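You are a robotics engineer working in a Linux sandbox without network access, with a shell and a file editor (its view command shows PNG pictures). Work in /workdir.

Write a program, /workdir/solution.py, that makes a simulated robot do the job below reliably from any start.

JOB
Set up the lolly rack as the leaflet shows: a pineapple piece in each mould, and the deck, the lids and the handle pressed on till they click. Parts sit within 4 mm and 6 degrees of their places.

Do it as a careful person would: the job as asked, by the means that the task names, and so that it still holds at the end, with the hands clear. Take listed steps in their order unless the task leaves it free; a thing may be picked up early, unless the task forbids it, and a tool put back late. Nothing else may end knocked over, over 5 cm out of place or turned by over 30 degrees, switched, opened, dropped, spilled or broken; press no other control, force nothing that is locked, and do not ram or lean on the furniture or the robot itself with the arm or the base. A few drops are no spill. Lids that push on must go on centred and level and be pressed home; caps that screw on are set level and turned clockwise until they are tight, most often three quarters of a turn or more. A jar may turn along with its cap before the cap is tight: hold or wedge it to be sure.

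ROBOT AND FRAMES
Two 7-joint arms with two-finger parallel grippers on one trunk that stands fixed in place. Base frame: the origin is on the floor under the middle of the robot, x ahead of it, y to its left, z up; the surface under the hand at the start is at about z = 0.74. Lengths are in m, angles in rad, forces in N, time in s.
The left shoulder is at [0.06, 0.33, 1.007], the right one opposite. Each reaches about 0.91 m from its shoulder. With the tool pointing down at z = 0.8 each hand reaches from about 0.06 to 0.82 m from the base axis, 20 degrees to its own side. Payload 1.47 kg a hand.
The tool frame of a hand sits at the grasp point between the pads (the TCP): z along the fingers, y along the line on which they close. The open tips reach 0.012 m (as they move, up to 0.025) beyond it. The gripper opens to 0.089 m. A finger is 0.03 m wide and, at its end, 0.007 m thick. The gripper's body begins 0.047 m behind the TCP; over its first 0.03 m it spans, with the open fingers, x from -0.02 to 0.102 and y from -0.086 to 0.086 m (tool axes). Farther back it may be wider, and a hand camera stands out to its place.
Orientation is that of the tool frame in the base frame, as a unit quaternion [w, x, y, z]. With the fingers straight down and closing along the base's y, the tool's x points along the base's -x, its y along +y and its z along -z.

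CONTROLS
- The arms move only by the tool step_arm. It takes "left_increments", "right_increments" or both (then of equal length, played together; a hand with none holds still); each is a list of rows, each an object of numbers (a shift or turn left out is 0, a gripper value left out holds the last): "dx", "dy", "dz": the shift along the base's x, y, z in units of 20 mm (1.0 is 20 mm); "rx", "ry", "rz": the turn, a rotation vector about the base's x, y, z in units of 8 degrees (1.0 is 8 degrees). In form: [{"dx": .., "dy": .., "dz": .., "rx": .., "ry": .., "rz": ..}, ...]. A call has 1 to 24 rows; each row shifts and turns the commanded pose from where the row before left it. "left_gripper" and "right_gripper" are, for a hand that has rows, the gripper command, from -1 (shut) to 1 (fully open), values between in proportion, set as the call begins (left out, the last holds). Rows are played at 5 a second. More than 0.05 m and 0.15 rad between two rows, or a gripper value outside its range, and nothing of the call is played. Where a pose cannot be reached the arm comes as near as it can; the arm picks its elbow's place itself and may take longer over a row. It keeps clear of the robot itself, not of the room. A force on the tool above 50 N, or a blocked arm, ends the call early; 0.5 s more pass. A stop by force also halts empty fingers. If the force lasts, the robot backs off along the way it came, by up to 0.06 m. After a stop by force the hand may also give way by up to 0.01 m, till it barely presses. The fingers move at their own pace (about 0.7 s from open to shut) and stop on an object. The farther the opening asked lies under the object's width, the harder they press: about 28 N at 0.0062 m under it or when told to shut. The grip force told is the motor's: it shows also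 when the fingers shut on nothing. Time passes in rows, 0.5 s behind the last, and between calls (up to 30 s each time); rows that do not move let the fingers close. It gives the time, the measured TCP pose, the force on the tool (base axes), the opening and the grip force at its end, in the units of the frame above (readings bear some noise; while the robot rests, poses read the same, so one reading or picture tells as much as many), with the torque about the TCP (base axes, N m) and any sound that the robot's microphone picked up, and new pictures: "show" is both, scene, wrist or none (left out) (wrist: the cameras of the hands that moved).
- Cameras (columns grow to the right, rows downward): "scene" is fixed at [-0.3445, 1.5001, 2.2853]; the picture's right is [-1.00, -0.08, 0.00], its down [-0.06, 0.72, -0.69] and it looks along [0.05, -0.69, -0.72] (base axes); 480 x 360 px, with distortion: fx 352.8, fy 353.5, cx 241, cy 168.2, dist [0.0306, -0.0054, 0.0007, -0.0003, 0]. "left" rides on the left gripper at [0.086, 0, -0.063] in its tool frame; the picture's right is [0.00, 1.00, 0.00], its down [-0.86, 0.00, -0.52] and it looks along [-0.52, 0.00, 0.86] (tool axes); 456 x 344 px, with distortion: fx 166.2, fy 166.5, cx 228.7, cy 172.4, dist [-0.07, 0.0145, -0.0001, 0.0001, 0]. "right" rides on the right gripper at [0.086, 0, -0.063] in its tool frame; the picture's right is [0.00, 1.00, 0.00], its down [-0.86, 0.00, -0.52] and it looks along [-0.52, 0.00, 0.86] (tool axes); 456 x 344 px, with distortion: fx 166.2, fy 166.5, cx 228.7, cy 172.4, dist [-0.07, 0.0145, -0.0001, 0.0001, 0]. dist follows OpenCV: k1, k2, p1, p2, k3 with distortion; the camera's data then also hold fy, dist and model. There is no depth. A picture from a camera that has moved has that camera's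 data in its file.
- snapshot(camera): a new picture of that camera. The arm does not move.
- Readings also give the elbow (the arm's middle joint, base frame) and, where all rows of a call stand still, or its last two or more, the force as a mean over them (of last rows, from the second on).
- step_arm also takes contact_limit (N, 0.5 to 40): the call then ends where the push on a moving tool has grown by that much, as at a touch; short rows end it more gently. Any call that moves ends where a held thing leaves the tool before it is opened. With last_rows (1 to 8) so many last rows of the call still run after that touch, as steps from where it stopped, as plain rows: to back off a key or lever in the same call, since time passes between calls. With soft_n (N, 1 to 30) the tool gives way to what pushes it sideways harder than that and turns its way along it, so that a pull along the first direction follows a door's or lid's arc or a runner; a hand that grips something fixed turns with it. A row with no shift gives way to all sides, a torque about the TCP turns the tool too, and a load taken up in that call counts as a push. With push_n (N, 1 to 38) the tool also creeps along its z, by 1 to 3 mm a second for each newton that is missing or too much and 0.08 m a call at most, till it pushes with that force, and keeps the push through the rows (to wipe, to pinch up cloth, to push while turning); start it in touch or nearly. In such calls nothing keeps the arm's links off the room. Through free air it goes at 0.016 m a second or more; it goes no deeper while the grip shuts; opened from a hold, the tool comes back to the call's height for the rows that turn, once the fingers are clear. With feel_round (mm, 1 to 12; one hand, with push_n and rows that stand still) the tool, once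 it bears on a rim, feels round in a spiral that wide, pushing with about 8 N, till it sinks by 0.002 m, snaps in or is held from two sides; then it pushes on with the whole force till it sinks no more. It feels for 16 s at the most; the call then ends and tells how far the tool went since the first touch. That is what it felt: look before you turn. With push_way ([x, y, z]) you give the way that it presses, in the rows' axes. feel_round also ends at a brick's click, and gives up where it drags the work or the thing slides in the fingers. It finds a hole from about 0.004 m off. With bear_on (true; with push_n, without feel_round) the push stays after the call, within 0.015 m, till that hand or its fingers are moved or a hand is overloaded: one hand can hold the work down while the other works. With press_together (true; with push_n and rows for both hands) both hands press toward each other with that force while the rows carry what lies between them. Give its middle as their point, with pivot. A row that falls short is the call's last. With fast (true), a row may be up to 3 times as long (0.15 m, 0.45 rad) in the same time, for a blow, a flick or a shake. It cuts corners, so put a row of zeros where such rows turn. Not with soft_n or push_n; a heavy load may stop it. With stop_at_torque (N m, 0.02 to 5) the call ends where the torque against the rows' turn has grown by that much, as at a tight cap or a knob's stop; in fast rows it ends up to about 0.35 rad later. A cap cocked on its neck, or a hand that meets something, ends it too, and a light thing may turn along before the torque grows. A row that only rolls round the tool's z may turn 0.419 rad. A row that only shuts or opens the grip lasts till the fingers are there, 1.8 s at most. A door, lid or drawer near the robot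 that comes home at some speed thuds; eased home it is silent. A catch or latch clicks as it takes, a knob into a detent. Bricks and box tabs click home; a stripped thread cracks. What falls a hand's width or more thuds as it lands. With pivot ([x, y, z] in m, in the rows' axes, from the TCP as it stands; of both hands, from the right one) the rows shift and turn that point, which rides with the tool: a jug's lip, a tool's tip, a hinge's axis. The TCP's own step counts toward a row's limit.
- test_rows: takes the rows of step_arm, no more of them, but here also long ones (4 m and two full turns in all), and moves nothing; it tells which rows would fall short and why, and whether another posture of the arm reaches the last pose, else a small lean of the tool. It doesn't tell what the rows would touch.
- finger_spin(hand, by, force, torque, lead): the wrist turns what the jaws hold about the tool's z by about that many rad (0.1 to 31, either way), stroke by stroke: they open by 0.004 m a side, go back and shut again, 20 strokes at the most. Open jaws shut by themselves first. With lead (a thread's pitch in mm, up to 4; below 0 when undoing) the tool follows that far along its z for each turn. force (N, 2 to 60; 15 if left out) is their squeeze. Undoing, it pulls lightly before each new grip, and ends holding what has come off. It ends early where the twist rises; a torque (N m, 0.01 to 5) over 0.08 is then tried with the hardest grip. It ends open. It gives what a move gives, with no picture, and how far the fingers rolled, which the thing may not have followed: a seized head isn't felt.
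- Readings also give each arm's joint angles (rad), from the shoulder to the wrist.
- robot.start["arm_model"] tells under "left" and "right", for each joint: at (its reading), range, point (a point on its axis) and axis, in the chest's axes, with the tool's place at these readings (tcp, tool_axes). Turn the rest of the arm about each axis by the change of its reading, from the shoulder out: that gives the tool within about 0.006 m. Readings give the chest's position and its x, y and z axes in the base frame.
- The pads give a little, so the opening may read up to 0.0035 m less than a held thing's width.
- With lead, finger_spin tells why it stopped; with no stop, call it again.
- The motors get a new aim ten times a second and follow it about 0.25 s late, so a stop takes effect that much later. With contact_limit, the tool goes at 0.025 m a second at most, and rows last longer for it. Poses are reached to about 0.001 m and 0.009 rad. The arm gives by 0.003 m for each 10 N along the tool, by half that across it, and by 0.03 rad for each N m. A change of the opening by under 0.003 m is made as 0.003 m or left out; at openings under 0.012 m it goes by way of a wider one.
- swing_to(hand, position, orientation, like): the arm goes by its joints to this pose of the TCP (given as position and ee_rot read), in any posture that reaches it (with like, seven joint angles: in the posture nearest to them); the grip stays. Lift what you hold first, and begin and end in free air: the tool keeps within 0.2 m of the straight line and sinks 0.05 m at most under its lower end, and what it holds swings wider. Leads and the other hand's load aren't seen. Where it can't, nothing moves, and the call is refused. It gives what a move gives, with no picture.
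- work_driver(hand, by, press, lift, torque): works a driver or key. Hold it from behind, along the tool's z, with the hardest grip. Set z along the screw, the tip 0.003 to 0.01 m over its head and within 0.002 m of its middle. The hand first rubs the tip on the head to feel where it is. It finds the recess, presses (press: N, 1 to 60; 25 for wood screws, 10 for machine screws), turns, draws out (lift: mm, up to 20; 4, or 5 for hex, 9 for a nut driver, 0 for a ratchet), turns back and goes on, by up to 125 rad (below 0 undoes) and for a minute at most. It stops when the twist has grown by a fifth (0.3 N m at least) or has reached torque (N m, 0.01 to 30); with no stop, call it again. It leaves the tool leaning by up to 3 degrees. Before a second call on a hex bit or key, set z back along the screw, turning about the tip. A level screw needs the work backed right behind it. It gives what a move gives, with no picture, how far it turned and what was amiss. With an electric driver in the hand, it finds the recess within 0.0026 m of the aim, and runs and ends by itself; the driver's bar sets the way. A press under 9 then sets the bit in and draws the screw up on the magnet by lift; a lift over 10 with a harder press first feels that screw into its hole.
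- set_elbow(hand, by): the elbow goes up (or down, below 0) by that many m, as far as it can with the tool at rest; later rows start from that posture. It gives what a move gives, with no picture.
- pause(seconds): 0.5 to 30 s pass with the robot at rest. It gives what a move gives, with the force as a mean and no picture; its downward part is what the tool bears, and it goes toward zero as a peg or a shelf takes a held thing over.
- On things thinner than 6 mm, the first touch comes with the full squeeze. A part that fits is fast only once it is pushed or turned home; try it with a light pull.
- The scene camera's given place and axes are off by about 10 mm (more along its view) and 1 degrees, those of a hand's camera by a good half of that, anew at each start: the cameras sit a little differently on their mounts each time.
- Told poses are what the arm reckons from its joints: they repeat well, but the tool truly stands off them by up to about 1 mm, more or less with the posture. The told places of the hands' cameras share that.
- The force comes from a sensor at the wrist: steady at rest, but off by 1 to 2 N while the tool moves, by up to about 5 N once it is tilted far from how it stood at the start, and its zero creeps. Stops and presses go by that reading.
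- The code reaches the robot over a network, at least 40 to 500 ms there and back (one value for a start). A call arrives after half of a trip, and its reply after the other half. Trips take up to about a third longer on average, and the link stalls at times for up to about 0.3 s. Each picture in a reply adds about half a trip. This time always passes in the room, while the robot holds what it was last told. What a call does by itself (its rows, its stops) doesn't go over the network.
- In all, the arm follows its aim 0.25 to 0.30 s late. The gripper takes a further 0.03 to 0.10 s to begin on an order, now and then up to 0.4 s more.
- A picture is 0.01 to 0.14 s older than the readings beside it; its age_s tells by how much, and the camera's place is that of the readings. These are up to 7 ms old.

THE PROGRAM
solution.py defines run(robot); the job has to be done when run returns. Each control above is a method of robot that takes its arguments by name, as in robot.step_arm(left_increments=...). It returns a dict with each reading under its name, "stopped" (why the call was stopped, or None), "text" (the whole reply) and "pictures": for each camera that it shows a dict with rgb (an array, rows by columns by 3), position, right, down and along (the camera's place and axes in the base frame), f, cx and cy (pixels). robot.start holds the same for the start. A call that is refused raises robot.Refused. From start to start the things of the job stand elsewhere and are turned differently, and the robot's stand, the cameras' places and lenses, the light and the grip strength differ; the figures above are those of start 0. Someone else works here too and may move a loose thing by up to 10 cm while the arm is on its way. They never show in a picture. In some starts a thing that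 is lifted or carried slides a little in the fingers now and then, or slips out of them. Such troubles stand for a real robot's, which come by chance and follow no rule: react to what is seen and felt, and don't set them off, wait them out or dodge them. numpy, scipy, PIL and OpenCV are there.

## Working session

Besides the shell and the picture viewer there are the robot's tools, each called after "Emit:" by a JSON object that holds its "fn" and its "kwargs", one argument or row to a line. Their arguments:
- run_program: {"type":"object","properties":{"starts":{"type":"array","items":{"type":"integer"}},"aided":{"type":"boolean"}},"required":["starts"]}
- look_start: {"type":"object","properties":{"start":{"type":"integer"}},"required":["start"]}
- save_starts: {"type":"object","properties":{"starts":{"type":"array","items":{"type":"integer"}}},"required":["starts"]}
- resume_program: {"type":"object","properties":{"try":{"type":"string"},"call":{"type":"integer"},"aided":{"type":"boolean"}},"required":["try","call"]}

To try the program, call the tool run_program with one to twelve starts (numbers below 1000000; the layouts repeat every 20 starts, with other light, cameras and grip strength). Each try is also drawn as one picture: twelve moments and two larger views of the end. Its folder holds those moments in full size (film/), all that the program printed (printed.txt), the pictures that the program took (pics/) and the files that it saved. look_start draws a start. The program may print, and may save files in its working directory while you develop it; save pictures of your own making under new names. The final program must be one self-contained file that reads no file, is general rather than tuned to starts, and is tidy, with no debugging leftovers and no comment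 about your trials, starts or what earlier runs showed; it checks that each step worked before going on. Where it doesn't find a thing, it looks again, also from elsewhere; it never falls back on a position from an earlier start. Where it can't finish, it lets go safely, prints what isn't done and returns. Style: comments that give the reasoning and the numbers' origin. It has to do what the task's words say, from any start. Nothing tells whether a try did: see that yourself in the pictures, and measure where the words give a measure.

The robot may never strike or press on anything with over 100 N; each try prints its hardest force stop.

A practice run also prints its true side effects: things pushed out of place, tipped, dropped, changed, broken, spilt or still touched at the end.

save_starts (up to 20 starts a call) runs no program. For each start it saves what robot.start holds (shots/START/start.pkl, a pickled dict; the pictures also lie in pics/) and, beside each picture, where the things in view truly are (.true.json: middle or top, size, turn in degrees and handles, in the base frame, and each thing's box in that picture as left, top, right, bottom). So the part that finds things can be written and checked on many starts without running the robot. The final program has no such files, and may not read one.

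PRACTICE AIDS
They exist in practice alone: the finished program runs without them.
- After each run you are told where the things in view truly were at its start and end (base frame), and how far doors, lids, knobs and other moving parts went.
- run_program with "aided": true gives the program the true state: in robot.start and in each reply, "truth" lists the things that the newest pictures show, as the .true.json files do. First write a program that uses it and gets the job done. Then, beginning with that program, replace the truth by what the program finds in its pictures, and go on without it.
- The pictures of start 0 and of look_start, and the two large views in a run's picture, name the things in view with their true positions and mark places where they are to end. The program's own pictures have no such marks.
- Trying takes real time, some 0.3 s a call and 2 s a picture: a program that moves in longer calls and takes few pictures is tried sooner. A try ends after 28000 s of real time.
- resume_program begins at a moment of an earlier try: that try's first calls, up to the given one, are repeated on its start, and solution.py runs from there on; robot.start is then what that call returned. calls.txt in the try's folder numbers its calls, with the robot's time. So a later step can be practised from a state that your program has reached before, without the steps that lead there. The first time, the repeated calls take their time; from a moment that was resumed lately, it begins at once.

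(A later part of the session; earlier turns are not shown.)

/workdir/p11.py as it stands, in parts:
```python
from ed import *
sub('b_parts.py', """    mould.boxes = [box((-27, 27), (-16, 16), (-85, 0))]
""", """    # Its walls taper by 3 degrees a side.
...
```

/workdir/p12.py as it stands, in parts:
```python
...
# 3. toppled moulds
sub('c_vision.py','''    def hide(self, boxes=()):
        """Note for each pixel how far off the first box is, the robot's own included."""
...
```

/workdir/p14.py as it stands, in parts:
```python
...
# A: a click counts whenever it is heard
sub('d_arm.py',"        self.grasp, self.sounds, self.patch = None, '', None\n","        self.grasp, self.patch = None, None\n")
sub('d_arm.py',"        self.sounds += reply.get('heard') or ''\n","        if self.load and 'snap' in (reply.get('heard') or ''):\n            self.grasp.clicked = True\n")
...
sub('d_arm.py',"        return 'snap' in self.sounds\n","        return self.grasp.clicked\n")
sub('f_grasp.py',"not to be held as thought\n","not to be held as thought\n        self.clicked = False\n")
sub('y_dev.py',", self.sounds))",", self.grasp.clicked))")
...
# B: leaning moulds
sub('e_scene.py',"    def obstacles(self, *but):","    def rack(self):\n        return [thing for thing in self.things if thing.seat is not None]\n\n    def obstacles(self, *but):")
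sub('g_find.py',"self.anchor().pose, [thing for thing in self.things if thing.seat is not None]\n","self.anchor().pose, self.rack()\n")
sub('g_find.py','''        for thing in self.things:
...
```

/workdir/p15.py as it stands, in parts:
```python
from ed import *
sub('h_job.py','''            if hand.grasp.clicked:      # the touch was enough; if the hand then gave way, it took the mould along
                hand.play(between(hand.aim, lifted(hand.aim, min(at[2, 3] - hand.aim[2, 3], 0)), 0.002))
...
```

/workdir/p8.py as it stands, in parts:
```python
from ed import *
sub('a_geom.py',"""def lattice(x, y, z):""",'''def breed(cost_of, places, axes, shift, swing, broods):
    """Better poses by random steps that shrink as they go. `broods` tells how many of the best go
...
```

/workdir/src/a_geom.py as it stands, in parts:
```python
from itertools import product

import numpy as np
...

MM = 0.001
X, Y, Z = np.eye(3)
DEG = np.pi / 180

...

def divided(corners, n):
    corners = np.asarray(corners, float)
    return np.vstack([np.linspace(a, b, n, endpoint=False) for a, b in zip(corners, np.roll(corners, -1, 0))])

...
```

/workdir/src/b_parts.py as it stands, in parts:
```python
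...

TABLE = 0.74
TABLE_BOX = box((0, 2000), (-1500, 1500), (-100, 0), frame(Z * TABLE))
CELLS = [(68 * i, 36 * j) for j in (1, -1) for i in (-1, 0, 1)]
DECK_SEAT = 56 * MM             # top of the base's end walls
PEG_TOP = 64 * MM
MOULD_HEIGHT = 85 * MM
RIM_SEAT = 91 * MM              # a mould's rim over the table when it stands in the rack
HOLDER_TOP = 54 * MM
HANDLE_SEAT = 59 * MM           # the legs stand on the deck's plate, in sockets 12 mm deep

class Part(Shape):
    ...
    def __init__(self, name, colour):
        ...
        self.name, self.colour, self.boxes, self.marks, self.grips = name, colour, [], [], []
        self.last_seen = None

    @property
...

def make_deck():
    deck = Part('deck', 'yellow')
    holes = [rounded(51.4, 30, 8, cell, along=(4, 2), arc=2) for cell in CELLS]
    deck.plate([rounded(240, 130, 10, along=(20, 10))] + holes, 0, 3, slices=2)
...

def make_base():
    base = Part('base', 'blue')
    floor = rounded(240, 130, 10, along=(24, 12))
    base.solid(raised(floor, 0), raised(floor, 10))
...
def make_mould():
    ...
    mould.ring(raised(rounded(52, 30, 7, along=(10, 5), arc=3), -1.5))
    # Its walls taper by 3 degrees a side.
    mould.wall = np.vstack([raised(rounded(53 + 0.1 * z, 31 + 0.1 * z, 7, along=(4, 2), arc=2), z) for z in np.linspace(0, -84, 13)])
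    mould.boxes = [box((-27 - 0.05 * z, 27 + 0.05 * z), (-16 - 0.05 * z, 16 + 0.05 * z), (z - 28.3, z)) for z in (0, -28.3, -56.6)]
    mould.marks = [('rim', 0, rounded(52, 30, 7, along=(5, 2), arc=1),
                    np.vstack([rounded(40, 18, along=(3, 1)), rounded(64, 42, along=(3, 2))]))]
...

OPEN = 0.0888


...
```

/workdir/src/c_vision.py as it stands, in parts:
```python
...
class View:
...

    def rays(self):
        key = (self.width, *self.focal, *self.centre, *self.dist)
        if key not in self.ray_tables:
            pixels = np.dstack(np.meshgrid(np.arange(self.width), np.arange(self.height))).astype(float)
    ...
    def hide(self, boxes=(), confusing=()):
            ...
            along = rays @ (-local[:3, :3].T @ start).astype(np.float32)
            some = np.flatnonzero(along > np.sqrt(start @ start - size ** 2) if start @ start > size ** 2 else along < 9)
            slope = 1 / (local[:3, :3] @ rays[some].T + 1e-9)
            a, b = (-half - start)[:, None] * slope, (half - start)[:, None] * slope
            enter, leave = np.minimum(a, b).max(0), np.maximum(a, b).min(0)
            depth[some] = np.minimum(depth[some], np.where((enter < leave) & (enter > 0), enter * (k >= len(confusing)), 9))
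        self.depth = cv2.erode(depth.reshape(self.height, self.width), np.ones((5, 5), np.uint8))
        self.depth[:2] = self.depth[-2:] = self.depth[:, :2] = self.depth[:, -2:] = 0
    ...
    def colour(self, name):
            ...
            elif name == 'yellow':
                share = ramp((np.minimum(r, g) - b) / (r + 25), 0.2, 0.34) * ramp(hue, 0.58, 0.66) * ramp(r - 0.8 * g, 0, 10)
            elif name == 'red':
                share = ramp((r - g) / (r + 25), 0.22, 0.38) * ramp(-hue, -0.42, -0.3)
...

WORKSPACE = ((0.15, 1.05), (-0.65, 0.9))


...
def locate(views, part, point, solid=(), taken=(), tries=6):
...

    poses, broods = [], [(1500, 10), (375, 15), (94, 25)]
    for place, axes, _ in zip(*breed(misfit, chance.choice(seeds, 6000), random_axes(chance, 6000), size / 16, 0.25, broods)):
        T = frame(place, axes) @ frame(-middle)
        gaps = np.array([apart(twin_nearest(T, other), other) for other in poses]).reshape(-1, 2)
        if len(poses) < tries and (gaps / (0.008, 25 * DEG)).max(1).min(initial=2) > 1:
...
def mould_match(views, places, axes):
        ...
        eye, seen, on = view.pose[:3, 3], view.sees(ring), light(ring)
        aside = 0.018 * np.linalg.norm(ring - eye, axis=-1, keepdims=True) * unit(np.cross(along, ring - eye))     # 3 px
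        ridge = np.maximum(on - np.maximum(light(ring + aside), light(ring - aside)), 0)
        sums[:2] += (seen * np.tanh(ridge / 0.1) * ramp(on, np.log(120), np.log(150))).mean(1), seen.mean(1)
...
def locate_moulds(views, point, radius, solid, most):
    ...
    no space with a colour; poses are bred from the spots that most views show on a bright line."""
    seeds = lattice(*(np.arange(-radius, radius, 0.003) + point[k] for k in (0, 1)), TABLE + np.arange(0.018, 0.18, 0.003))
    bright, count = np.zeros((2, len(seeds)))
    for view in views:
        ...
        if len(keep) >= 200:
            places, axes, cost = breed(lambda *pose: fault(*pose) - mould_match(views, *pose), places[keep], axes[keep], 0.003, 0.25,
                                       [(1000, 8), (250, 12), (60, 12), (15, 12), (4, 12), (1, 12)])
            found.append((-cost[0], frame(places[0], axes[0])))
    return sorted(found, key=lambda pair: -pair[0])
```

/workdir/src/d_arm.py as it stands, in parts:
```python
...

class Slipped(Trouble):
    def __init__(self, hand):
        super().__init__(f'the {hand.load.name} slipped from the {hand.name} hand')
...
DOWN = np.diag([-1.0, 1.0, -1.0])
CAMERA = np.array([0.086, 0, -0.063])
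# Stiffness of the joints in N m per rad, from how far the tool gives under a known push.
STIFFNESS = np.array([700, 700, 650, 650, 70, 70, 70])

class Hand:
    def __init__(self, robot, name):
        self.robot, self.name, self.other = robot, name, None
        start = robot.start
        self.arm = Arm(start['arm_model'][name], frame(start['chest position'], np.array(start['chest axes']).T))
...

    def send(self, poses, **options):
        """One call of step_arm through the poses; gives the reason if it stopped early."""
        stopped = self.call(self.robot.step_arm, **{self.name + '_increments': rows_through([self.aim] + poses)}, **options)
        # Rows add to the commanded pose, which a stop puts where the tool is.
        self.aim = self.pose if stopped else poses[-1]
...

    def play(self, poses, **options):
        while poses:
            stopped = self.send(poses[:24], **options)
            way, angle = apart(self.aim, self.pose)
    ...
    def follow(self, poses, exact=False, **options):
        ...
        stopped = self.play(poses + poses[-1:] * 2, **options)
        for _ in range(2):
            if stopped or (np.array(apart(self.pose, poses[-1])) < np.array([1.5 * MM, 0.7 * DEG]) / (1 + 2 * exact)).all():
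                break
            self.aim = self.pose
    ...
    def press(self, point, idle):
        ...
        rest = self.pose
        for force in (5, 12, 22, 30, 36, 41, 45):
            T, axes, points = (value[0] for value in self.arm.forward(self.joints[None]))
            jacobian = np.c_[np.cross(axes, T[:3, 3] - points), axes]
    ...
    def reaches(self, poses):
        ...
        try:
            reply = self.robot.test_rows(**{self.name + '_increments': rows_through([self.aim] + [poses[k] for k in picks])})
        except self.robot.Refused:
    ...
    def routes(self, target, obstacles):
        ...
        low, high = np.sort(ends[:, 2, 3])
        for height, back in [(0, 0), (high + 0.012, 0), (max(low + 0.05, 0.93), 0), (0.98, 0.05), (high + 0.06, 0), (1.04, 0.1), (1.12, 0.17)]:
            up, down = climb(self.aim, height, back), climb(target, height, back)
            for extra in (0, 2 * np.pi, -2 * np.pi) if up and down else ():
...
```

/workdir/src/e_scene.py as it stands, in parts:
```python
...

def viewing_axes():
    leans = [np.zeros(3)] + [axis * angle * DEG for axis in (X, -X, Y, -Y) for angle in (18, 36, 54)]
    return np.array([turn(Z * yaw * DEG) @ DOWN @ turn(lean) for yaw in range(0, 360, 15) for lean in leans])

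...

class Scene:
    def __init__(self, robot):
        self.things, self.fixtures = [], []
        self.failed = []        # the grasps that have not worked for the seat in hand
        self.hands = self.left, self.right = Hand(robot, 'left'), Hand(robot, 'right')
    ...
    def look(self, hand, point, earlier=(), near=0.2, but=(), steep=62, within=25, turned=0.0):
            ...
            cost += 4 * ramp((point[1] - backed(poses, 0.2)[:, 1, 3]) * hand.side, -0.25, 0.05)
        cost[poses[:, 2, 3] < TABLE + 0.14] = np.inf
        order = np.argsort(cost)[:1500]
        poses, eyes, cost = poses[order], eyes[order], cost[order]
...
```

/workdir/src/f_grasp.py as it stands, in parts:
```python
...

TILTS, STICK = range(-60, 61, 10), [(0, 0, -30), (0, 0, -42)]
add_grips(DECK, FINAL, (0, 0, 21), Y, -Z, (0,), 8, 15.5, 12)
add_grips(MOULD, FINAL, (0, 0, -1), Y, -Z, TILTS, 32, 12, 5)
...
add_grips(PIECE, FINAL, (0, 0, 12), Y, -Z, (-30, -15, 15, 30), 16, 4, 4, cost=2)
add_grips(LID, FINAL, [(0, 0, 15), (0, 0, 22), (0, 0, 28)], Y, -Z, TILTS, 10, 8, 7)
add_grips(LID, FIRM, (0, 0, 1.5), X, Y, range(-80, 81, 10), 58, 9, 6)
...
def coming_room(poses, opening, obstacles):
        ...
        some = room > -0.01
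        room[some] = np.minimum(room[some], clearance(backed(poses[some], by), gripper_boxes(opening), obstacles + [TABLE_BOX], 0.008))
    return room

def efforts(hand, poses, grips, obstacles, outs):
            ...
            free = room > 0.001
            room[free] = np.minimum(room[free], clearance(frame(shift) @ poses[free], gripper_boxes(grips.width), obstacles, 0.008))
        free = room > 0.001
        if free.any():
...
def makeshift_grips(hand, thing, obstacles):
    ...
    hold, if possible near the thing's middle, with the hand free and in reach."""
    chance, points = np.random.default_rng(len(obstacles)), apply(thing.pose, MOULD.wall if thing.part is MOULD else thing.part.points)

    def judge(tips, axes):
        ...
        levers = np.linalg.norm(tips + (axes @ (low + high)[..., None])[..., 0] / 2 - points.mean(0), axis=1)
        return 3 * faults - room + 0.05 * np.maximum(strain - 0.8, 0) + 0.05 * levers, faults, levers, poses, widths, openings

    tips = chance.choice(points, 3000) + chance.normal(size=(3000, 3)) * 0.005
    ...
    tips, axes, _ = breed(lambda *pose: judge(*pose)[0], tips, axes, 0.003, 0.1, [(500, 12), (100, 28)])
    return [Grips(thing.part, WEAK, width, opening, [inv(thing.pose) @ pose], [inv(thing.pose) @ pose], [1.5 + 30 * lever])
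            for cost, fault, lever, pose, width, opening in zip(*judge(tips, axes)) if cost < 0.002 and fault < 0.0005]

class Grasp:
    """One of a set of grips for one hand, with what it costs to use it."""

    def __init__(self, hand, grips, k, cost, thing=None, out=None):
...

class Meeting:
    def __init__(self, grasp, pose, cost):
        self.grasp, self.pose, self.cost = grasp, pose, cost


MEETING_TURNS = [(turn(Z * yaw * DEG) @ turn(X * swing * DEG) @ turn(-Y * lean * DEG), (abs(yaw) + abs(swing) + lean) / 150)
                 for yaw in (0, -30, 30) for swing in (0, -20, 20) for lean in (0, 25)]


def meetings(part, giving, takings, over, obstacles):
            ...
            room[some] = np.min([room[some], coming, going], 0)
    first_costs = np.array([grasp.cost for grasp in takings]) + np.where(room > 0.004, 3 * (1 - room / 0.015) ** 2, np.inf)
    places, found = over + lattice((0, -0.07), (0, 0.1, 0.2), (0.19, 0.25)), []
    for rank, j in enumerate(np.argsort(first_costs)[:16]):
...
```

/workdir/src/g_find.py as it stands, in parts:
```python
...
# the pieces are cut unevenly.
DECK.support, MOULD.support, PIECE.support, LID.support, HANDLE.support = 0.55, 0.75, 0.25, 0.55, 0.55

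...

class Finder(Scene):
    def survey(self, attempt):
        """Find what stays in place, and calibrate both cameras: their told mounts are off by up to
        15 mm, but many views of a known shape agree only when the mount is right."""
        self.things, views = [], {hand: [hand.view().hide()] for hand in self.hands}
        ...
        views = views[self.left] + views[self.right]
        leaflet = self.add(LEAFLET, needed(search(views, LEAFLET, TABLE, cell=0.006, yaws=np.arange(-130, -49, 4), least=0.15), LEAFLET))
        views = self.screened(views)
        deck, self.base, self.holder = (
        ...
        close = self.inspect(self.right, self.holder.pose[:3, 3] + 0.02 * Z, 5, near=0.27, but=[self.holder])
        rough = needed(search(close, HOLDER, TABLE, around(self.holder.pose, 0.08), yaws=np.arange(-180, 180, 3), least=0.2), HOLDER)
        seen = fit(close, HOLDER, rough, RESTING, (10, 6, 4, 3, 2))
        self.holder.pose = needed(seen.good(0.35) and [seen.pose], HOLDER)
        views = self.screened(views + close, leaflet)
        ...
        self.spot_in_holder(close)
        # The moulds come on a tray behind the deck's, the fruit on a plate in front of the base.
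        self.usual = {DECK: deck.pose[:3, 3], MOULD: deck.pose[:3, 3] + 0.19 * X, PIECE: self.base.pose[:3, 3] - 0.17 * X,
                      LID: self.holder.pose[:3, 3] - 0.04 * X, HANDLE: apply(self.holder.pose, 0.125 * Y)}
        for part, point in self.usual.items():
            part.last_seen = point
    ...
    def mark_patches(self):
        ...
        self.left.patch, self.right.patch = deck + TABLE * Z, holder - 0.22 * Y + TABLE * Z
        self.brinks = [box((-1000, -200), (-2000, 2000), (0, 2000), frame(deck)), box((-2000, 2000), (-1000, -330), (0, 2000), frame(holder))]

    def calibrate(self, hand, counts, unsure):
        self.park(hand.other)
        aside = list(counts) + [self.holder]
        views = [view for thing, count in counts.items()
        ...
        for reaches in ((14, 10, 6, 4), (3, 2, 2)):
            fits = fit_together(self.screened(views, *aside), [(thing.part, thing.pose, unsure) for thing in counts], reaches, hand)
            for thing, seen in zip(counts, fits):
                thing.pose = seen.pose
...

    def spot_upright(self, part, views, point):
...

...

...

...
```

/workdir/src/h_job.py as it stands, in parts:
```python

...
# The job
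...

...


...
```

```bash
cd /workdir && cp -r src src_bak9 && cat > p16.py <<'EOF'
from ed import *
sub('a_geom.py','from itertools import product\n','''"""Sets up the lolly rack in the leaflet's order: deck, six moulds, six pineapple pieces, six lids, handle.

Everything is found with the hand cameras, by fitting the parts' outlines to views from several sides.
Grasps and routes are planned against boxes round the known things. A lid that lies badly is passed to
the other hand or laid down first. Parts are lowered till they touch, pressed till the click is heard,
and looked at afterwards. A step that fails raises Trouble, and the job goes on from what is then seen.

A pose is a 4 x 4 matrix in the base frame. Lengths are in m unless they are said to be in mm.
"""
from itertools import product
''')
sub('a_geom.py','\nMM = 0.001\n','''

# ------------------------------------------------------------------------------------------------
# Geometry
# ------------------------------------------------------------------------------------------------

MM = 0.001
''')
sub('a_geom.py','def divided(corners, n):\n','def divided(corners, n):\n    """A closed outline with n points to each of its sides."""\n')
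sub('b_parts.py','MOULD_HEIGHT = 85 * MM\n','')
sub('b_parts.py','HOLDER_TOP = 54 * MM\n','')
sub('b_parts.py',"TABLE = 0.74\n","TABLE = 0.74                    # as the task gives it\n")
sub('b_parts.py',"for i in (-1, 0, 1)]\n","for i in (-1, 0, 1)]      # the deck's holes\n")
sub('b_parts.py',"        self.last_seen = None\n","        self.last_seen = None       # where one of these has to be looked for, if any\n")
sub('b_parts.py',"def make_deck():\n",'def make_deck():\n    """A plate with six holes, a rib along its middle and two sockets; the frame is in its underside."""\n')
sub('b_parts.py',"def make_base():\n",'def make_base():\n    """A floor and two end walls, each with a window and two pegs; the frame is in its underside."""\n')
span('b_parts.py',"    # Its walls taper by 3 degrees a side.","    mould.marks",'''    # It is 85 mm tall, and its walls taper by 3 degrees a side: by 0.1 mm in all for each mm.
    mould.wall = np.vstack([raised(rounded(53 + 0.1 * z, 31 + 0.1 * z, 7, along=(4, 2), arc=2), z)
                            for z in np.linspace(0, -84, 13)])
    mould.boxes = [box((-27 - 0.05 * z, 27 + 0.05 * z), (-16 - 0.05 * z, 16 + 0.05 * z), (z - 28.3, z))
                   for z in (0, -28.3, -56.6)]
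''')
sub('b_parts.py',"OPEN = 0.0888\n","OPEN = 0.0888       # the gripper's full opening\n")

sub('c_vision.py',"    def rays(self):\n",'    def rays(self):\n        """Each pixel\'s line of sight in the camera\'s axes."""\n')
sub('c_vision.py',"            some = np.flatnonzero(along > np.sqrt(start @ start - size ** 2) if start @ start > size ** 2 else along < 9)\n",
 "            outside = start @ start - size ** 2\n            some = np.flatnonzero(along > (np.sqrt(outside) if outside > 0 else -9))\n")
sub('c_vision.py',"            depth[some] = np.minimum(depth[some], np.where((enter < leave) & (enter > 0), enter * (k >= len(confusing)), 9))\n",
 "            hit = (enter < leave) & (enter > 0)\n            depth[some] = np.minimum(depth[some], np.where(hit, enter * (k >= len(confusing)), 9))\n")
sub('c_vision.py',"* ramp(hue, 0.58, 0.66) * ramp(r - 0.8 * g, 0, 10)\n","\n                share *= ramp(hue, 0.58, 0.66) * ramp(r - 0.8 * g, 0, 10)\n")
sub('c_vision.py',"0.2, 0.34) \n","0.2, 0.34)\n")
sub('c_vision.py',"            else:\n                pale =","            else:       # a rim is a pale line, under 9 px wide\n                pale =")
sub('c_vision.py',"    poses, broods = [], [(1500, 10), (375, 15), (94, 25)]\n    for place, axes, _ in zip(*breed(misfit, chance.choice(seeds, 6000), random_axes(chance, 6000), size / 16, 0.25, broods)):\n",
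 "    poses, broods = [], [(1500, 10), (375, 15), (94, 25)]\n    bred = breed(misfit, chance.choice(seeds, 6000), random_axes(chance, 6000), size / 16, 0.25, broods)\n    for place, axes, _ in zip(*bred):\n")
sub('c_vision.py',"        aside = 0.018 * np.linalg.norm(ring - eye, axis=-1, keepdims=True) * unit(np.cross(along, ring - eye))     # 3 px\n",
 "        # 0.018 rad are 3 px to either side of the rim.\n        aside = 0.018 * np.linalg.norm(ring - eye, axis=-1, keepdims=True) * unit(np.cross(along, ring - eye))\n")
sub('c_vision.py',"    seeds = lattice(*(np.arange(-radius, radius, 0.003) + point[k] for k in (0, 1)), TABLE + np.arange(0.018, 0.18, 0.003))\n",
 "    steps, heights = np.arange(-radius, radius, 0.003), np.arange(0.018, 0.18, 0.003)      # up to one on another\n    seeds = lattice(point[0] + steps, point[1] + steps, TABLE + heights)\n")
span('c_vision.py',"            places, axes, cost = breed(lambda *pose: fault","            found.append((-cost[0]",'''            places, axes, cost = breed(lambda *pose: fault(*pose) - mould_match(views, *pose), places[keep], axes[keep],
                                       0.003, 0.25, [(1000, 8), (250, 12), (60, 12), (15, 12), (4, 12), (1, 12)])
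''')
sub('c_vision.py',"WORKSPACE = ((0.15, 1.05), (-0.65, 0.9))\n","WORKSPACE = ((0.15, 1.05), (-0.65, 0.9))      # x and y of all that the arms reach, with a margin\n")

sub('d_arm.py','''class Slipped(Trouble):
''','''# A picture that shows nothing of use can make the numerics fail, which is a reason to look again, too.
SETBACKS = (Trouble, ValueError, IndexError, cv2.error)


class Slipped(Trouble):
''')
sub('d_arm.py',"CAMERA = np.array([0.086, 0, -0.063])\n","CAMERA = np.array([0.086, 0, -0.063])       # in the tool's frame, as the task gives it\n")
sub('d_arm.py',"class Hand:\n",'class Hand:\n    """One arm with its gripper and camera. `pose` is where the tool is, `aim` where it was last sent."""\n\n')
sub('d_arm.py',"        stopped = self.call(self.robot.step_arm, **{self.name + '_increments': rows_through([self.aim] + poses)}, **options)\n",
 "        stopped = self.call(self.robot.step_arm, **self.rows(poses), **options)\n")
sub('d_arm.py',"    def send(self, poses, **options):\n","    def rows(self, poses):\n        return {self.name + '_increments': rows_through([self.aim] + poses)}\n\n    def send(self, poses, **options):\n")
sub('d_arm.py',"self.robot.test_rows(**{self.name + '_increments': rows_through([self.aim] + [poses[k] for k in picks])})","self.robot.test_rows(**self.rows([poses[k] for k in picks]))")
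sub('d_arm.py',"    def play(self, poses, **options):\n",'    def play(self, poses, **options):\n        """Any number of poses, in calls of 24 rows; gives the reason if it stopped early."""\n')
sub('d_arm.py','''        for _ in range(2):
            if stopped or (np.array(apart(self.pose, poses[-1])) < np.array([1.5 * MM, 0.7 * DEG]) / (1 + 2 * exact)).all():
''','''        allowed = np.array([1.5 * MM, 0.7 * DEG]) / (3 if exact else 1)
        for _ in range(2):
            if stopped or (apart(self.pose, poses[-1]) < allowed).all():
''')
sub('d_arm.py',"        for force in (5, 12, 22, 30, 36, 41, 45):\n","        for force in (5, 12, 22, 30, 36, 41, 45):       # push fits take 5 to 35 N; the arm stops at 50 N\n")
sub('d_arm.py',"        for height, back in [(0, 0), (high + 0.012, 0), (max(low + 0.05, 0.93), 0), (0.98, 0.05), (high + 0.06, 0), (1.04, 0.1), (1.12, 0.17)]:\n",
 "        # The lowest come first, so that what slips does not fall far; high up the arm reaches less far out.\n        for height, back in [(0, 0), (high + 0.012, 0), (max(low + 0.05, 0.93), 0), (0.98, 0.05), (high + 0.06, 0),\n                             (1.04, 0.1), (1.12, 0.17)]:\n")

sub('e_scene.py',"class Scene:\n",'class Scene:\n    """The two hands and the known things, and the moves that have to keep clear of them."""\n\n')
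sub('e_scene.py',"def viewing_axes():\n",'def viewing_axes():\n    """The tool pointing down at every yaw, upright and leant to its four sides."""\n')
sub('e_scene.py',"        cost[poses[:, 2, 3] < TABLE + 0.14] = np.inf\n","        cost[poses[:, 2, 3] < TABLE + 0.14] = np.inf        # the fingertips stay over the loose parts\n")

sub('f_grasp.py',"TILTS, STICK = range(-60, 61, 10), [(0, 0, -30), (0, 0, -42)]\n","# Widths are the parts' own; the spare room is what lies between a part and its neighbours.\nTILTS, STICK = range(-60, 61, 10), [(0, 0, -30), (0, 0, -42)]\n")
sub('f_grasp.py',"add_grips(LID, FINAL,","# A lid by its leaf; else by the plate's ends, the stick's edges or faces, the plate's sides, or its brim.\nadd_grips(LID, FINAL,")
sub('f_grasp.py',"        room[some] = np.minimum(room[some], clearance(backed(poses[some], by), gripper_boxes(opening), obstacles + [TABLE_BOX], 0.008))\n",
 "        there = clearance(backed(poses[some], by), gripper_boxes(opening), obstacles + [TABLE_BOX], 0.008)\n        room[some] = np.minimum(room[some], there)\n")
sub('f_grasp.py',"            room[free] = np.minimum(room[free], clearance(frame(shift) @ poses[free], gripper_boxes(grips.width), obstacles, 0.008))\n",
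 "            there = clearance(frame(shift) @ poses[free], gripper_boxes(grips.width), obstacles, 0.008)\n            room[free] = np.minimum(room[free], there)\n")
sub('f_grasp.py',"    chance, points = np.random.default_rng(len(obstacles)), apply(thing.pose, MOULD.wall if thing.part is MOULD else thing.part.points)\n",
 "    chance = np.random.default_rng(len(obstacles))\n    points = apply(thing.pose, MOULD.wall if thing.part is MOULD else thing.part.points)\n")
sub('f_grasp.py',"        return 3 * faults - room + 0.05 * np.maximum(strain - 0.8, 0) + 0.05 * levers, faults, levers, poses, widths, openings\n",
 "        costs = 3 * faults - room + 0.05 * np.maximum(strain - 0.8, 0) + 0.05 * levers\n        return costs, faults, levers, poses, widths, openings\n")
span('f_grasp.py',"    return [Grips(thing.part, WEAK, width, opening, [inv","\n\nclass Grasp:",'''    return [Grips(thing.part, WEAK, width, opening, *[[inv(thing.pose) @ pose]] * 2, [1.5 + 30 * lever])
            for cost, fault, lever, pose, width, opening in zip(*judge(tips, axes)) if cost < 0.002 and fault < 0.0005]
''')
sub('f_grasp.py',"class Meeting:\n",'class Meeting:\n    """The taking hand\'s grasp, and the part\'s pose as it changes hands."""\n\n')
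span('f_grasp.py',"MEETING_TURNS = ","\n\ndef meetings",'''MEETING_TURNS = [(turn(Z * yaw * DEG) @ turn(X * swing * DEG) @ turn(-Y * lean * DEG),
                  (abs(yaw) + abs(swing) + lean) / 150)
                 for yaw in (0, -30, 30) for swing in (0, -20, 20) for lean in (0, 25)]
''')
sub('f_grasp.py',"    first_costs = np.array([grasp.cost for grasp in takings]) + np.where(room > 0.004, 3 * (1 - room / 0.015) ** 2, np.inf)\n",
 "    first_costs = [grasp.cost for grasp in takings] + np.where(room > 0.004, 3 * (1 - room / 0.015) ** 2, np.inf)\n")

span('g_find.py',"RING = ","DECK.support",'''# Places to look at round a spot, as far apart as one set of views covers.
RING = [0.19 * np.array([np.cos(a), np.sin(a), 0]) for a in np.radians([180, 90, 270, 135, 225, 0, 45, 315])]
# Least share of a part's outline that has to show for it to count as found: over half, as shadows
# and drawings share a few edges with it. Rims are thin lines, which also turn up by chance, and
# the pieces are cut unevenly.
''')
sub('g_find.py',"class Finder(Scene):\n",'class Finder(Scene):\n    """Finds the things, and checks that they are where they are thought to be."""\n\n')
sub('g_find.py',"        leaflet = self.add(LEAFLET, needed(search(views, LEAFLET, TABLE, cell=0.006, yaws=np.arange(-130, -49, 4), least=0.15), LEAFLET))\n",
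 "        # The leaflet comes first, as its drawings have the parts' colours. It faces the robot, within 40 degrees.\n        found = search(views, LEAFLET, TABLE, cell=0.006, yaws=np.arange(-130, -49, 4), least=0.15)\n        leaflet = self.add(LEAFLET, needed(found, LEAFLET))\n")
sub('g_find.py',"        rough = needed(search(close, HOLDER, TABLE, around(self.holder.pose, 0.08), yaws=np.arange(-180, 180, 3), least=0.2), HOLDER)\n        seen = fit(close, HOLDER, rough, RESTING, (10, 6, 4, 3, 2))\n",
 "        found = search(close, HOLDER, TABLE, around(self.holder.pose, 0.08), yaws=np.arange(-180, 180, 3), least=0.2)\n        seen = fit(close, HOLDER, needed(found, HOLDER), RESTING, (10, 6, 4, 3, 2))\n")
span('g_find.py',"        # The moulds come on a tray behind","        for part, point in self.usual",'''        # Where to begin looking: the moulds' tray is behind the deck, the fruit's plate in front of the base.
        self.usual = {DECK: deck.pose[:3, 3], MOULD: deck.pose[:3, 3] + 0.19 * X,
                      PIECE: self.base.pose[:3, 3] - 0.17 * X, LID: self.holder.pose[:3, 3] - 0.04 * X,
                      HANDLE: apply(self.holder.pose, 0.125 * Y)}
''')
sub('g_find.py',"frame(deck)), box((-2000","frame(deck)),\n                       box((-2000")
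sub('g_find.py',"    def calibrate(self, hand, counts, unsure):\n",'    def calibrate(self, hand, counts, unsure):\n        """Take so many views of each thing, and fit the things and the camera\'s mount to them all."""\n')
sub('g_find.py',"            fits = fit_together(self.screened(views, *aside), [(thing.part, thing.pose, unsure) for thing in counts], reaches, hand)\n",
 "            items = [(thing.part, thing.pose, unsure) for thing in counts]\n            fits = fit_together(self.screened(views, *aside), items, reaches, hand)\n")
span('g_find.py',"    def spot_upright(","        for seen in sorted(fits",'''    def spot_upright(self, part, views, point):
        """The parts that stand as they should, on the table or on a tray up to 4 mm thick."""
        z, cell, least = {DECK: (0.004, 0.004, 0.3), MOULD: (0.087, 0.002, 0.2), PIECE: (0.004, 0.0015, 0.4)}[part]
        found = search(views, part, TABLE + z, around(frame(point), 0.2), cell, least=least, most=16, spacing=0.02)
        unsure = spread(5, 5, 4 if part is MOULD else 1.5, 0.3, 0.3, 12)
        fits = [fit(views, part, rough, unsure, (4, 3, 2, 2)) for rough in found]
''')
span('g_find.py','        """Go up to whatever looks like a fallen mould.','        doubtful = []\n        for match','''        """Go up to whatever looks like a fallen mould. It counts if it matches by over half of the 2.5
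        that are possible. Against the white plate the rim does not show; gives such doubtful finds."""
        def find(views, point, radius, most):
            lookalikes = [b for thing in self.all(MOULD) + self.all(LEAFLET) for b in thing.boxes]
            views = [view.hide(self.screens(), lookalikes) for view in views]
            return locate_moulds(views, point, radius, self.screens(), most)

''')
sub('g_find.py',"                        doubtful.append((match - 0.2 * sum(apart(pose, tried.thing.pose)[0] < 0.02 for tried in self.failed), pose))\n",
 "                        tries = sum(apart(pose, tried.thing.pose)[0] < 0.02 for tried in self.failed)\n                        doubtful.append((match - 0.2 * tries, pose))\n")
sub('g_find.py',"            point = np.r_[np.clip(point[:2], (self.usual[DECK][0] - 0.15, -0.6), (0.9, 0.8)), TABLE + (0.06 if part is MOULD else 0.02)]\n",
 "            height = TABLE + (0.06 if part is MOULD else 0.02)\n            point = np.clip(point, (self.usual[DECK][0] - 0.15, -0.6, height), (0.9, 0.8, height))    # on the table\n")
sub('g_find.py',"            except Trouble as trouble:\n                print(f'looking on","            except SETBACKS as trouble:\n                print(f'looking on")
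sub('g_find.py',"        seen = fit(self.screened([hand.view()]), part, thing.pose, SLIGHT if part is LID else spread(3, 3, 0.5, 0.3, 0.3, 4), (4, 3, 2))\n",
 "        unsure = SLIGHT if part is LID else spread(3, 3, 0.5, 0.3, 0.3, 4)\n        seen = fit(self.screened([hand.view()]), part, thing.pose, unsure, (4, 3, 2))\n")
sub('g_find.py',"            for rough in search(self.screened(views, *rack), anchor.part, anchor.pose[2, 3], around(anchor.pose, 0.14), least=0.15):\n",
 "            area = around(anchor.pose, 0.14)        # someone may have moved it by 0.1 m\n            for rough in search(self.screened(views, *rack), anchor.part, anchor.pose[2, 3], area, least=0.15):\n")

sub('h_job.py',"class Job(Finder):\n",'class Job(Finder):\n    """Fills the open seats one by one."""\n\n')
sub('h_job.py',"                costs = leavings(hand, part, grips, np.array([grasp.held for grasp in some]), self.goals(part), obstacles)\n                plans += [(grasp.cost + cost, grasp) for grasp, cost in zip(some, costs.min(1)) if np.isfinite(cost)]\n",
 "                held = np.array([grasp.held for grasp in some])\n                costs = leavings(hand, part, grips, held, self.goals(part), obstacles).min(1)\n                plans += [(grasp.cost + cost, grasp) for grasp, cost in zip(some, costs) if np.isfinite(cost)]\n")
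sub('h_job.py',"                    plans += [(grasp.cost + way.cost + PASSING, grasp) for way in self.meetings(part, grasp, obstacles)[:1]]\n",
 "                    ways = self.meetings(part, grasp, obstacles)\n                    plans += [(grasp.cost + way.cost + PASSING, grasp) for way in ways[:1]]\n")
span('h_job.py',"        obstacles, hand = self.obstacles(thing), min(","        for handle in self.loose(HANDLE)",'''        hand = min(self.hands, key=lambda hand: np.linalg.norm(hand.arm.shoulder - thing.pose[:3, 3]))
        obstacles = self.obstacles(thing)
        grasps = self.takings(hand, thing, obstacles, makeshift_grips(hand, thing, obstacles))
        plans = [(grasp.cost + LAYING, grasp) for grasp in grasps]
''')
sub('h_job.py',"    def take(self, grasp):\n",'    def take(self, grasp):\n        """Go over the thing, see that it is still there, pinch it and draw it out of its place."""\n')
span('h_job.py',"        grips = hand.grasp.grips\n        try:\n            hand.play(between(hand.aim, lifted(hand.aim, -depth)","            hand.load.last_seen = hand.load_pose",'''        grips, down = hand.grasp.grips, lifted(hand.aim, -depth)
        try:
            hand.play(between(hand.aim, down, 0.003) + [down] * 2, contact_limit=4)
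''')
span('h_job.py',"        poses[:, 2, 3] += TABLE - np.minimum(","        costs += (part is MOULD)",'''        fingers = lowest(poses, gripper_boxes(grasp.grips.opening))
        poses[:, 2, 3] += TABLE - np.minimum(lowest(poses, load) + 0.008, fingers - 0.008)
        room = clearance(poses, load, self.obstacles() + self.brinks, 0.08)
        # Best is a pose with room all round, near the patch, low, and with little turning of the hand.
        costs = efforts(hand, poses, grasp.grips, self.obstacles(), [0.04 * Z])[0]
        costs += np.where(room > 0.02, 3 * (1 - room / 0.08) ** 2, np.inf)
        costs += 4 * np.linalg.norm(places - hand.patch, axis=1) + 20 * poses[:, 2, 3]
        costs += [0.3 * apart(T, hand.pose)[1] for T in poses]
''')
sub('h_job.py',"    def hand_over(self, giver):\n",'    def hand_over(self, giver):\n        """Pass the held part to the other hand, with a look at it before and after; failing that, lay it down."""\n')
span('h_job.py',"            views = self.inspect(hand.other, hand.load_pose[:3, 3] - 0.02 * Z","        else:\n            views = [hand.view()]",'''            views = self.inspect(hand.other, hand.load_pose[:3, 3] - 0.02 * Z, 1 + bool(grasp.doubts),
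                                 near=0.24, steep=35, but=[hand] + self.rack())
''')
sub('h_job.py',"                hand.play(between(hand.aim, lifted(hand.aim, at[2, 3] + part.rise - hand.aim[2, 3]), 0.005), contact_limit=20)\n",
 "                up = lifted(hand.aim, at[2, 3] + part.rise - hand.aim[2, 3])\n                hand.play(between(hand.aim, up, 0.005), contact_limit=20)\n")
sub('h_job.py',"    def sits(self, hand, part, goal, *known):\n",'    def sits(self, hand, part, goal, *known):\n        """Whether a part is seen within the task\'s 4 mm and 6 degrees of its goal."""\n')
span('h_job.py','        """What is drawn off the rack may leave',"            if seen.good(LID.support) and",'''        """What is drawn off the rack may leave a mould leaning beside its pocket, which takes its lid
        off its place. From so far off, a lid's angle shows only to about 4 degrees."""
        for lid in self.all(LID):
            self.screened(views, lid, *self.all(MOULD))
            seen = fit(views, LID, lid.pose, spread(8, 8, 3, 8, 8, 4), (12, 8, 5, 3, 2))
''')
sub('h_job.py',"        costs = efforts(hand, base.pose @ grips.poses, grips, self.obstacles(base, self.anchor()), [0 * Z])[0] + grips.costs\n",
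 "        obstacles = self.obstacles(base, self.anchor())\n        costs = efforts(hand, base.pose @ grips.poses, grips, obstacles, [0 * Z])[0] + grips.costs\n")
sub('h_job.py',"        if hand.load is not part or hand.grasp.doubts > 2 + (part in TIGHT):\n","        # After three misses (four with a tight fit) a fresh grasp promises more than another try.\n        if hand.load is not part or hand.grasp.doubts > 2 + (part in TIGHT):\n")
sub('h_job.py',"except Trouble as trouble:","except SETBACKS as trouble:",4)
EOF
python p16.py && cat > wrap.py <<'EOF'
import ast,glob,io,tokenize
def wrap(line):
    best=None;stack=[];ind=len(line)-len(line.lstrip());q=None
    for i,ch in enumerate(line):
        if q: q=None if ch==q else q; continue
        if ch in '\'"': q=ch
        elif ch in '([{': stack.append(i)
        elif ch in ')]}':
            if stack: stack.pop()
        elif ch==' ' and stack and i<=120:
            kind=0 if line[i+1:].startswith(('for ','if ')) else 1 if line[i-1]==',' else 2 if line[i+1:].startswith(('+ ','- ')) else None
            if kind is None: continue
            rest=' '*(stack[-1]+1)+line[i+1:]
            if len(rest)<=120:
                c=(len(stack),kind,max(i,len(rest)) if kind else -i)
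                if not best or c<best[0]: best=(c,line[:i]+'\n'+rest)
    return best[1] if best else line
for f in sorted(glob.glob('src/[a-x]_*.py')):
    s=open(f).read(); L=[]
    for l in s.split('\n'):
        w=wrap(l) if len(l)>120 else l
        if len(l)>120: print(f[4:6],'\n'+w)
        L.append(w)
    t='\n'.join(L); assert ast.dump(ast.parse(s))==ast.dump(ast.parse(t)); open(f,'w').write(t)
EOF
python wrap.py; ./build.sh; grep -c '.\{121,\}' solution.py
```

```text
d_ 
            self.call(self.robot.swing_to, hand=self.name, position=pose[:3, 3].tolist(),
                      orientation=[w, x, y, z], like=easy.tolist())
f_ 
                                                      (0,) if kind == FINAL else (0, -7, 7), skews, (closing,
                                                                                                     -closing)):
f_ 
            costs.append(cost + 0.15 * rank ** 2 + (abs(off) + abs(skew)) / 20
                         + (angle / (58 if kind == FINAL else 100)) ** 2)
f_ 
add_grips(LID, FIRM, [(0, -12, -1.5), (14, -12, -1.5), (-14, -12, -1.5)],
          Z, Y, (0, -15, 15), 9, 5.5, 5, cost=1.2, skews=(0, -16, 16))
f_ 
            ends = np.vstack([poses[free], backed(poses[free], HOVER),
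                              frame(out + CLEAR * out[:2].any()) @ poses[free]])
f_ 
            own = np.min([clearance(backed(poses[some], by), gripper_boxes(opening), thing.boxes)
                          for by in (0, 0.012, 0.028)], 0)
f_ 
            coming = clearance(backed(taken[some], by), gripper_boxes(grips.opening),
                               placed(given, gripper_boxes(giving.grips.width)))
f_ 
            going = clearance(taken[some], gripper_boxes(grips.width),
                              placed(backed(given, by), gripper_boxes(giving.grips.opening)))
h_ 
        grasps = cheapest(grasp for hand in self.hands
                          for grasp in self.takings(hand, leaning, self.obstacles(lid), LID.grips[:1]))
2178 solution.py
0
```

```bash
cd /workdir && ls && cat build.sh && grep -n "add_grips" -A4 src/f_grasp.py | head -120
```

```text
__pycache__
build.sh
cal004.pkl
cam.py
ck.py
dev.py
e1.py
e2.py
e3.py
e4.py
ed.py
explib.py
lg.sh
lids.pkl
lv.py
m1.py
m10.py
m2.py
m3.py
m4.py
m5.py
m6.py
m7.py
m8.py
m9.py
mont.py
o26.pkl
off.py
p1.py
p10.py
p11.py
p12.py
p13.py
p14.py
p15.py
p16.py
p2.py
p3.py
p4.py
p5.py
p6.py
p7.py
p8.py
p9.py
pics
runs
sf.py
sheet.py
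shots
show.py
solution.py
src
src_bak4
src_bak5
src_bak6
src_bak7
src_bak8
src_bak9
start0
t1.py
t10.py
t11.py
t12.py
t13.py
t14.py
t15.py
t16.py
t17.py
t18.py
t19.py
t2.py
t20.py
t21.py
t22.py
t23.py
t24.py
t25.py
t26.py
t27.py
t28.py
t29.py
t3.py
t30.py
t31.py
t32.py
t33.py
t34.py
t35.py
t36.py
t4.py
t5.py
t6.py
t7.py
t8.py
t9.py
tk.py
tr.sh
tr2.sh
v
wrap.py
x1.py
x2.py
x3.py
x4.py
x5.py
x6.py
x7.py
x7full.py
x8.py
xhead.py
#!/bin/bash
# build.sh -> final solution ; build.sh dev [x.py] -> with logging (+ extra code) ; build.sh resume RUN CALL [x.py]
cd /workdir
if [ "$1" = dev ]; then cat src/[a-y]_*.py $2 > solution.py
elif [ "$1" = resume ]; then cat src/[a-y]_*.py $4 > solution.py
  python -c "import pickle;print('RESUME = (%d, %r)'%($3,pickle.load(open('runs/$2/notes.pkl','rb'))['checks'][$3]))" >> solution.py
else cat src/[a-x]_*.py > solution.py; fi
python -m py_compile solution.py && wc -l solution.py
20:def add_grips(part, kind, points, closing, way, angles, width, depth, spare, cost=0.0, skews=(0,)):
21-    """Grips on two faces (sizes in mm): the fingertips go `depth` past each of the points, coming
22-    along `way` turned about the closing axis by each of the angles. Those for a part that lies
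23-    badly are also tried off centre, from its other side, and askew."""
24-    width, opening, poses, held, costs = width * MM, (width + 2 * spare) * MM, [], [], []
--
43:add_grips(DECK, FINAL, (0, 0, 21), Y, -Z, (0,), 8, 15.5, 12)
44:add_grips(MOULD, FINAL, (0, 0, -1), Y, -Z, TILTS, 32, 12, 5)
45:add_grips(MOULD, FINAL, (0, 0, -1), X, -Z, TILTS, 54, 12, 6, cost=1.5)
46-for across, size in ((Y, 32), (X, 54)):
47:    add_grips(MOULD, WEAK, [(0, 0, -3), (0, 0, -9)], across, -Z, (35, 45, 55, 62, 90, 110, 130), size, 7, 6, cost=0.5)
48:add_grips(PIECE, FINAL, (0, 0, 16), X, -Z, (0,), 24, 11, 7)
49:add_grips(PIECE, FINAL, (0, 0, 12), X, -Z, (-30, -15, 15, 30), 24, 4, 7, cost=0.5)
50:add_grips(PIECE, FINAL, (0, 0, 16), Y, -Z, (0,), 16, 11, 4, cost=1.5)
51:add_grips(PIECE, FINAL, (0, 0, 12), Y, -Z, (-30, -15, 15, 30), 16, 4, 4, cost=2)
52-# A lid by its leaf; else by the plate's ends, the stick's edges or faces, the plate's sides, or its brim.
53:add_grips(LID, FINAL, [(0, 0, 15), (0, 0, 22), (0, 0, 28)], Y, -Z, TILTS, 10, 8, 7)
54:add_grips(LID, FIRM, (0, 0, 1.5), X, Y, range(-80, 81, 10), 58, 9, 6)
55:add_grips(LID, WEAK, STICK, X, Y, range(-60, 91, 15), 12, 5, 6, cost=1)
56:add_grips(LID, FIRM, STICK, Y, X, range(-90, 61, 15), 2.5, 8, 7, cost=1)
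57:add_grips(LID, FIRM, (-8, 0, 1.5), Y, X, range(-45, 46, 15), 36, 6, 6, cost=1)
58:add_grips(LID, FIRM, [(0, -12, -1.5), (14, -12, -1.5), (-14, -12, -1.5)],
59-          Z, Y, (0, -15, 15), 9, 5.5, 5, cost=1.2, skews=(0, -16, 16))
60:add_grips(LID, FIRM, (-20, 0, -1.5), Z, X, range(-45, 46, 15), 9, 3, 5, cost=1.2)
61:add_grips(HANDLE, FINAL, (0, 0, 95), Y, -Z, TILTS, 15, 9, 10)
62:add_grips(HANDLE, FIRM, [(68, 0, 95), (-68, 0, 95)], Z, Y, (0,), 7.2, 3, 10, skews=(0, -16, 16))
63-# The rack is slid by an end wall of the bare base, or by a socket of the deck once that is on.
64:add_grips(BASE, WEAK, [(112, -20, 54), (112, 20, 54)], X, -Z, (-30, -15, 0, 15, 30), 11.4, 14, 8)
65:add_grips(BASE, WEAK, (112, 0, 71), Y, -Z, (-15, 0, 15), 21, 7, 4)
66-# How far each part is lifted straight out of its place, and lowered straight into the rack.
67-DECK.rise, MOULD.rise, PIECE.rise, LID.rise, HANDLE.rise = 0.04, 0.1, 0.03, 0.065, 0.045
68-CLEAR = 0.08 * Z        # after a slanting way out, this brings a part above whatever it lay under
69-
```

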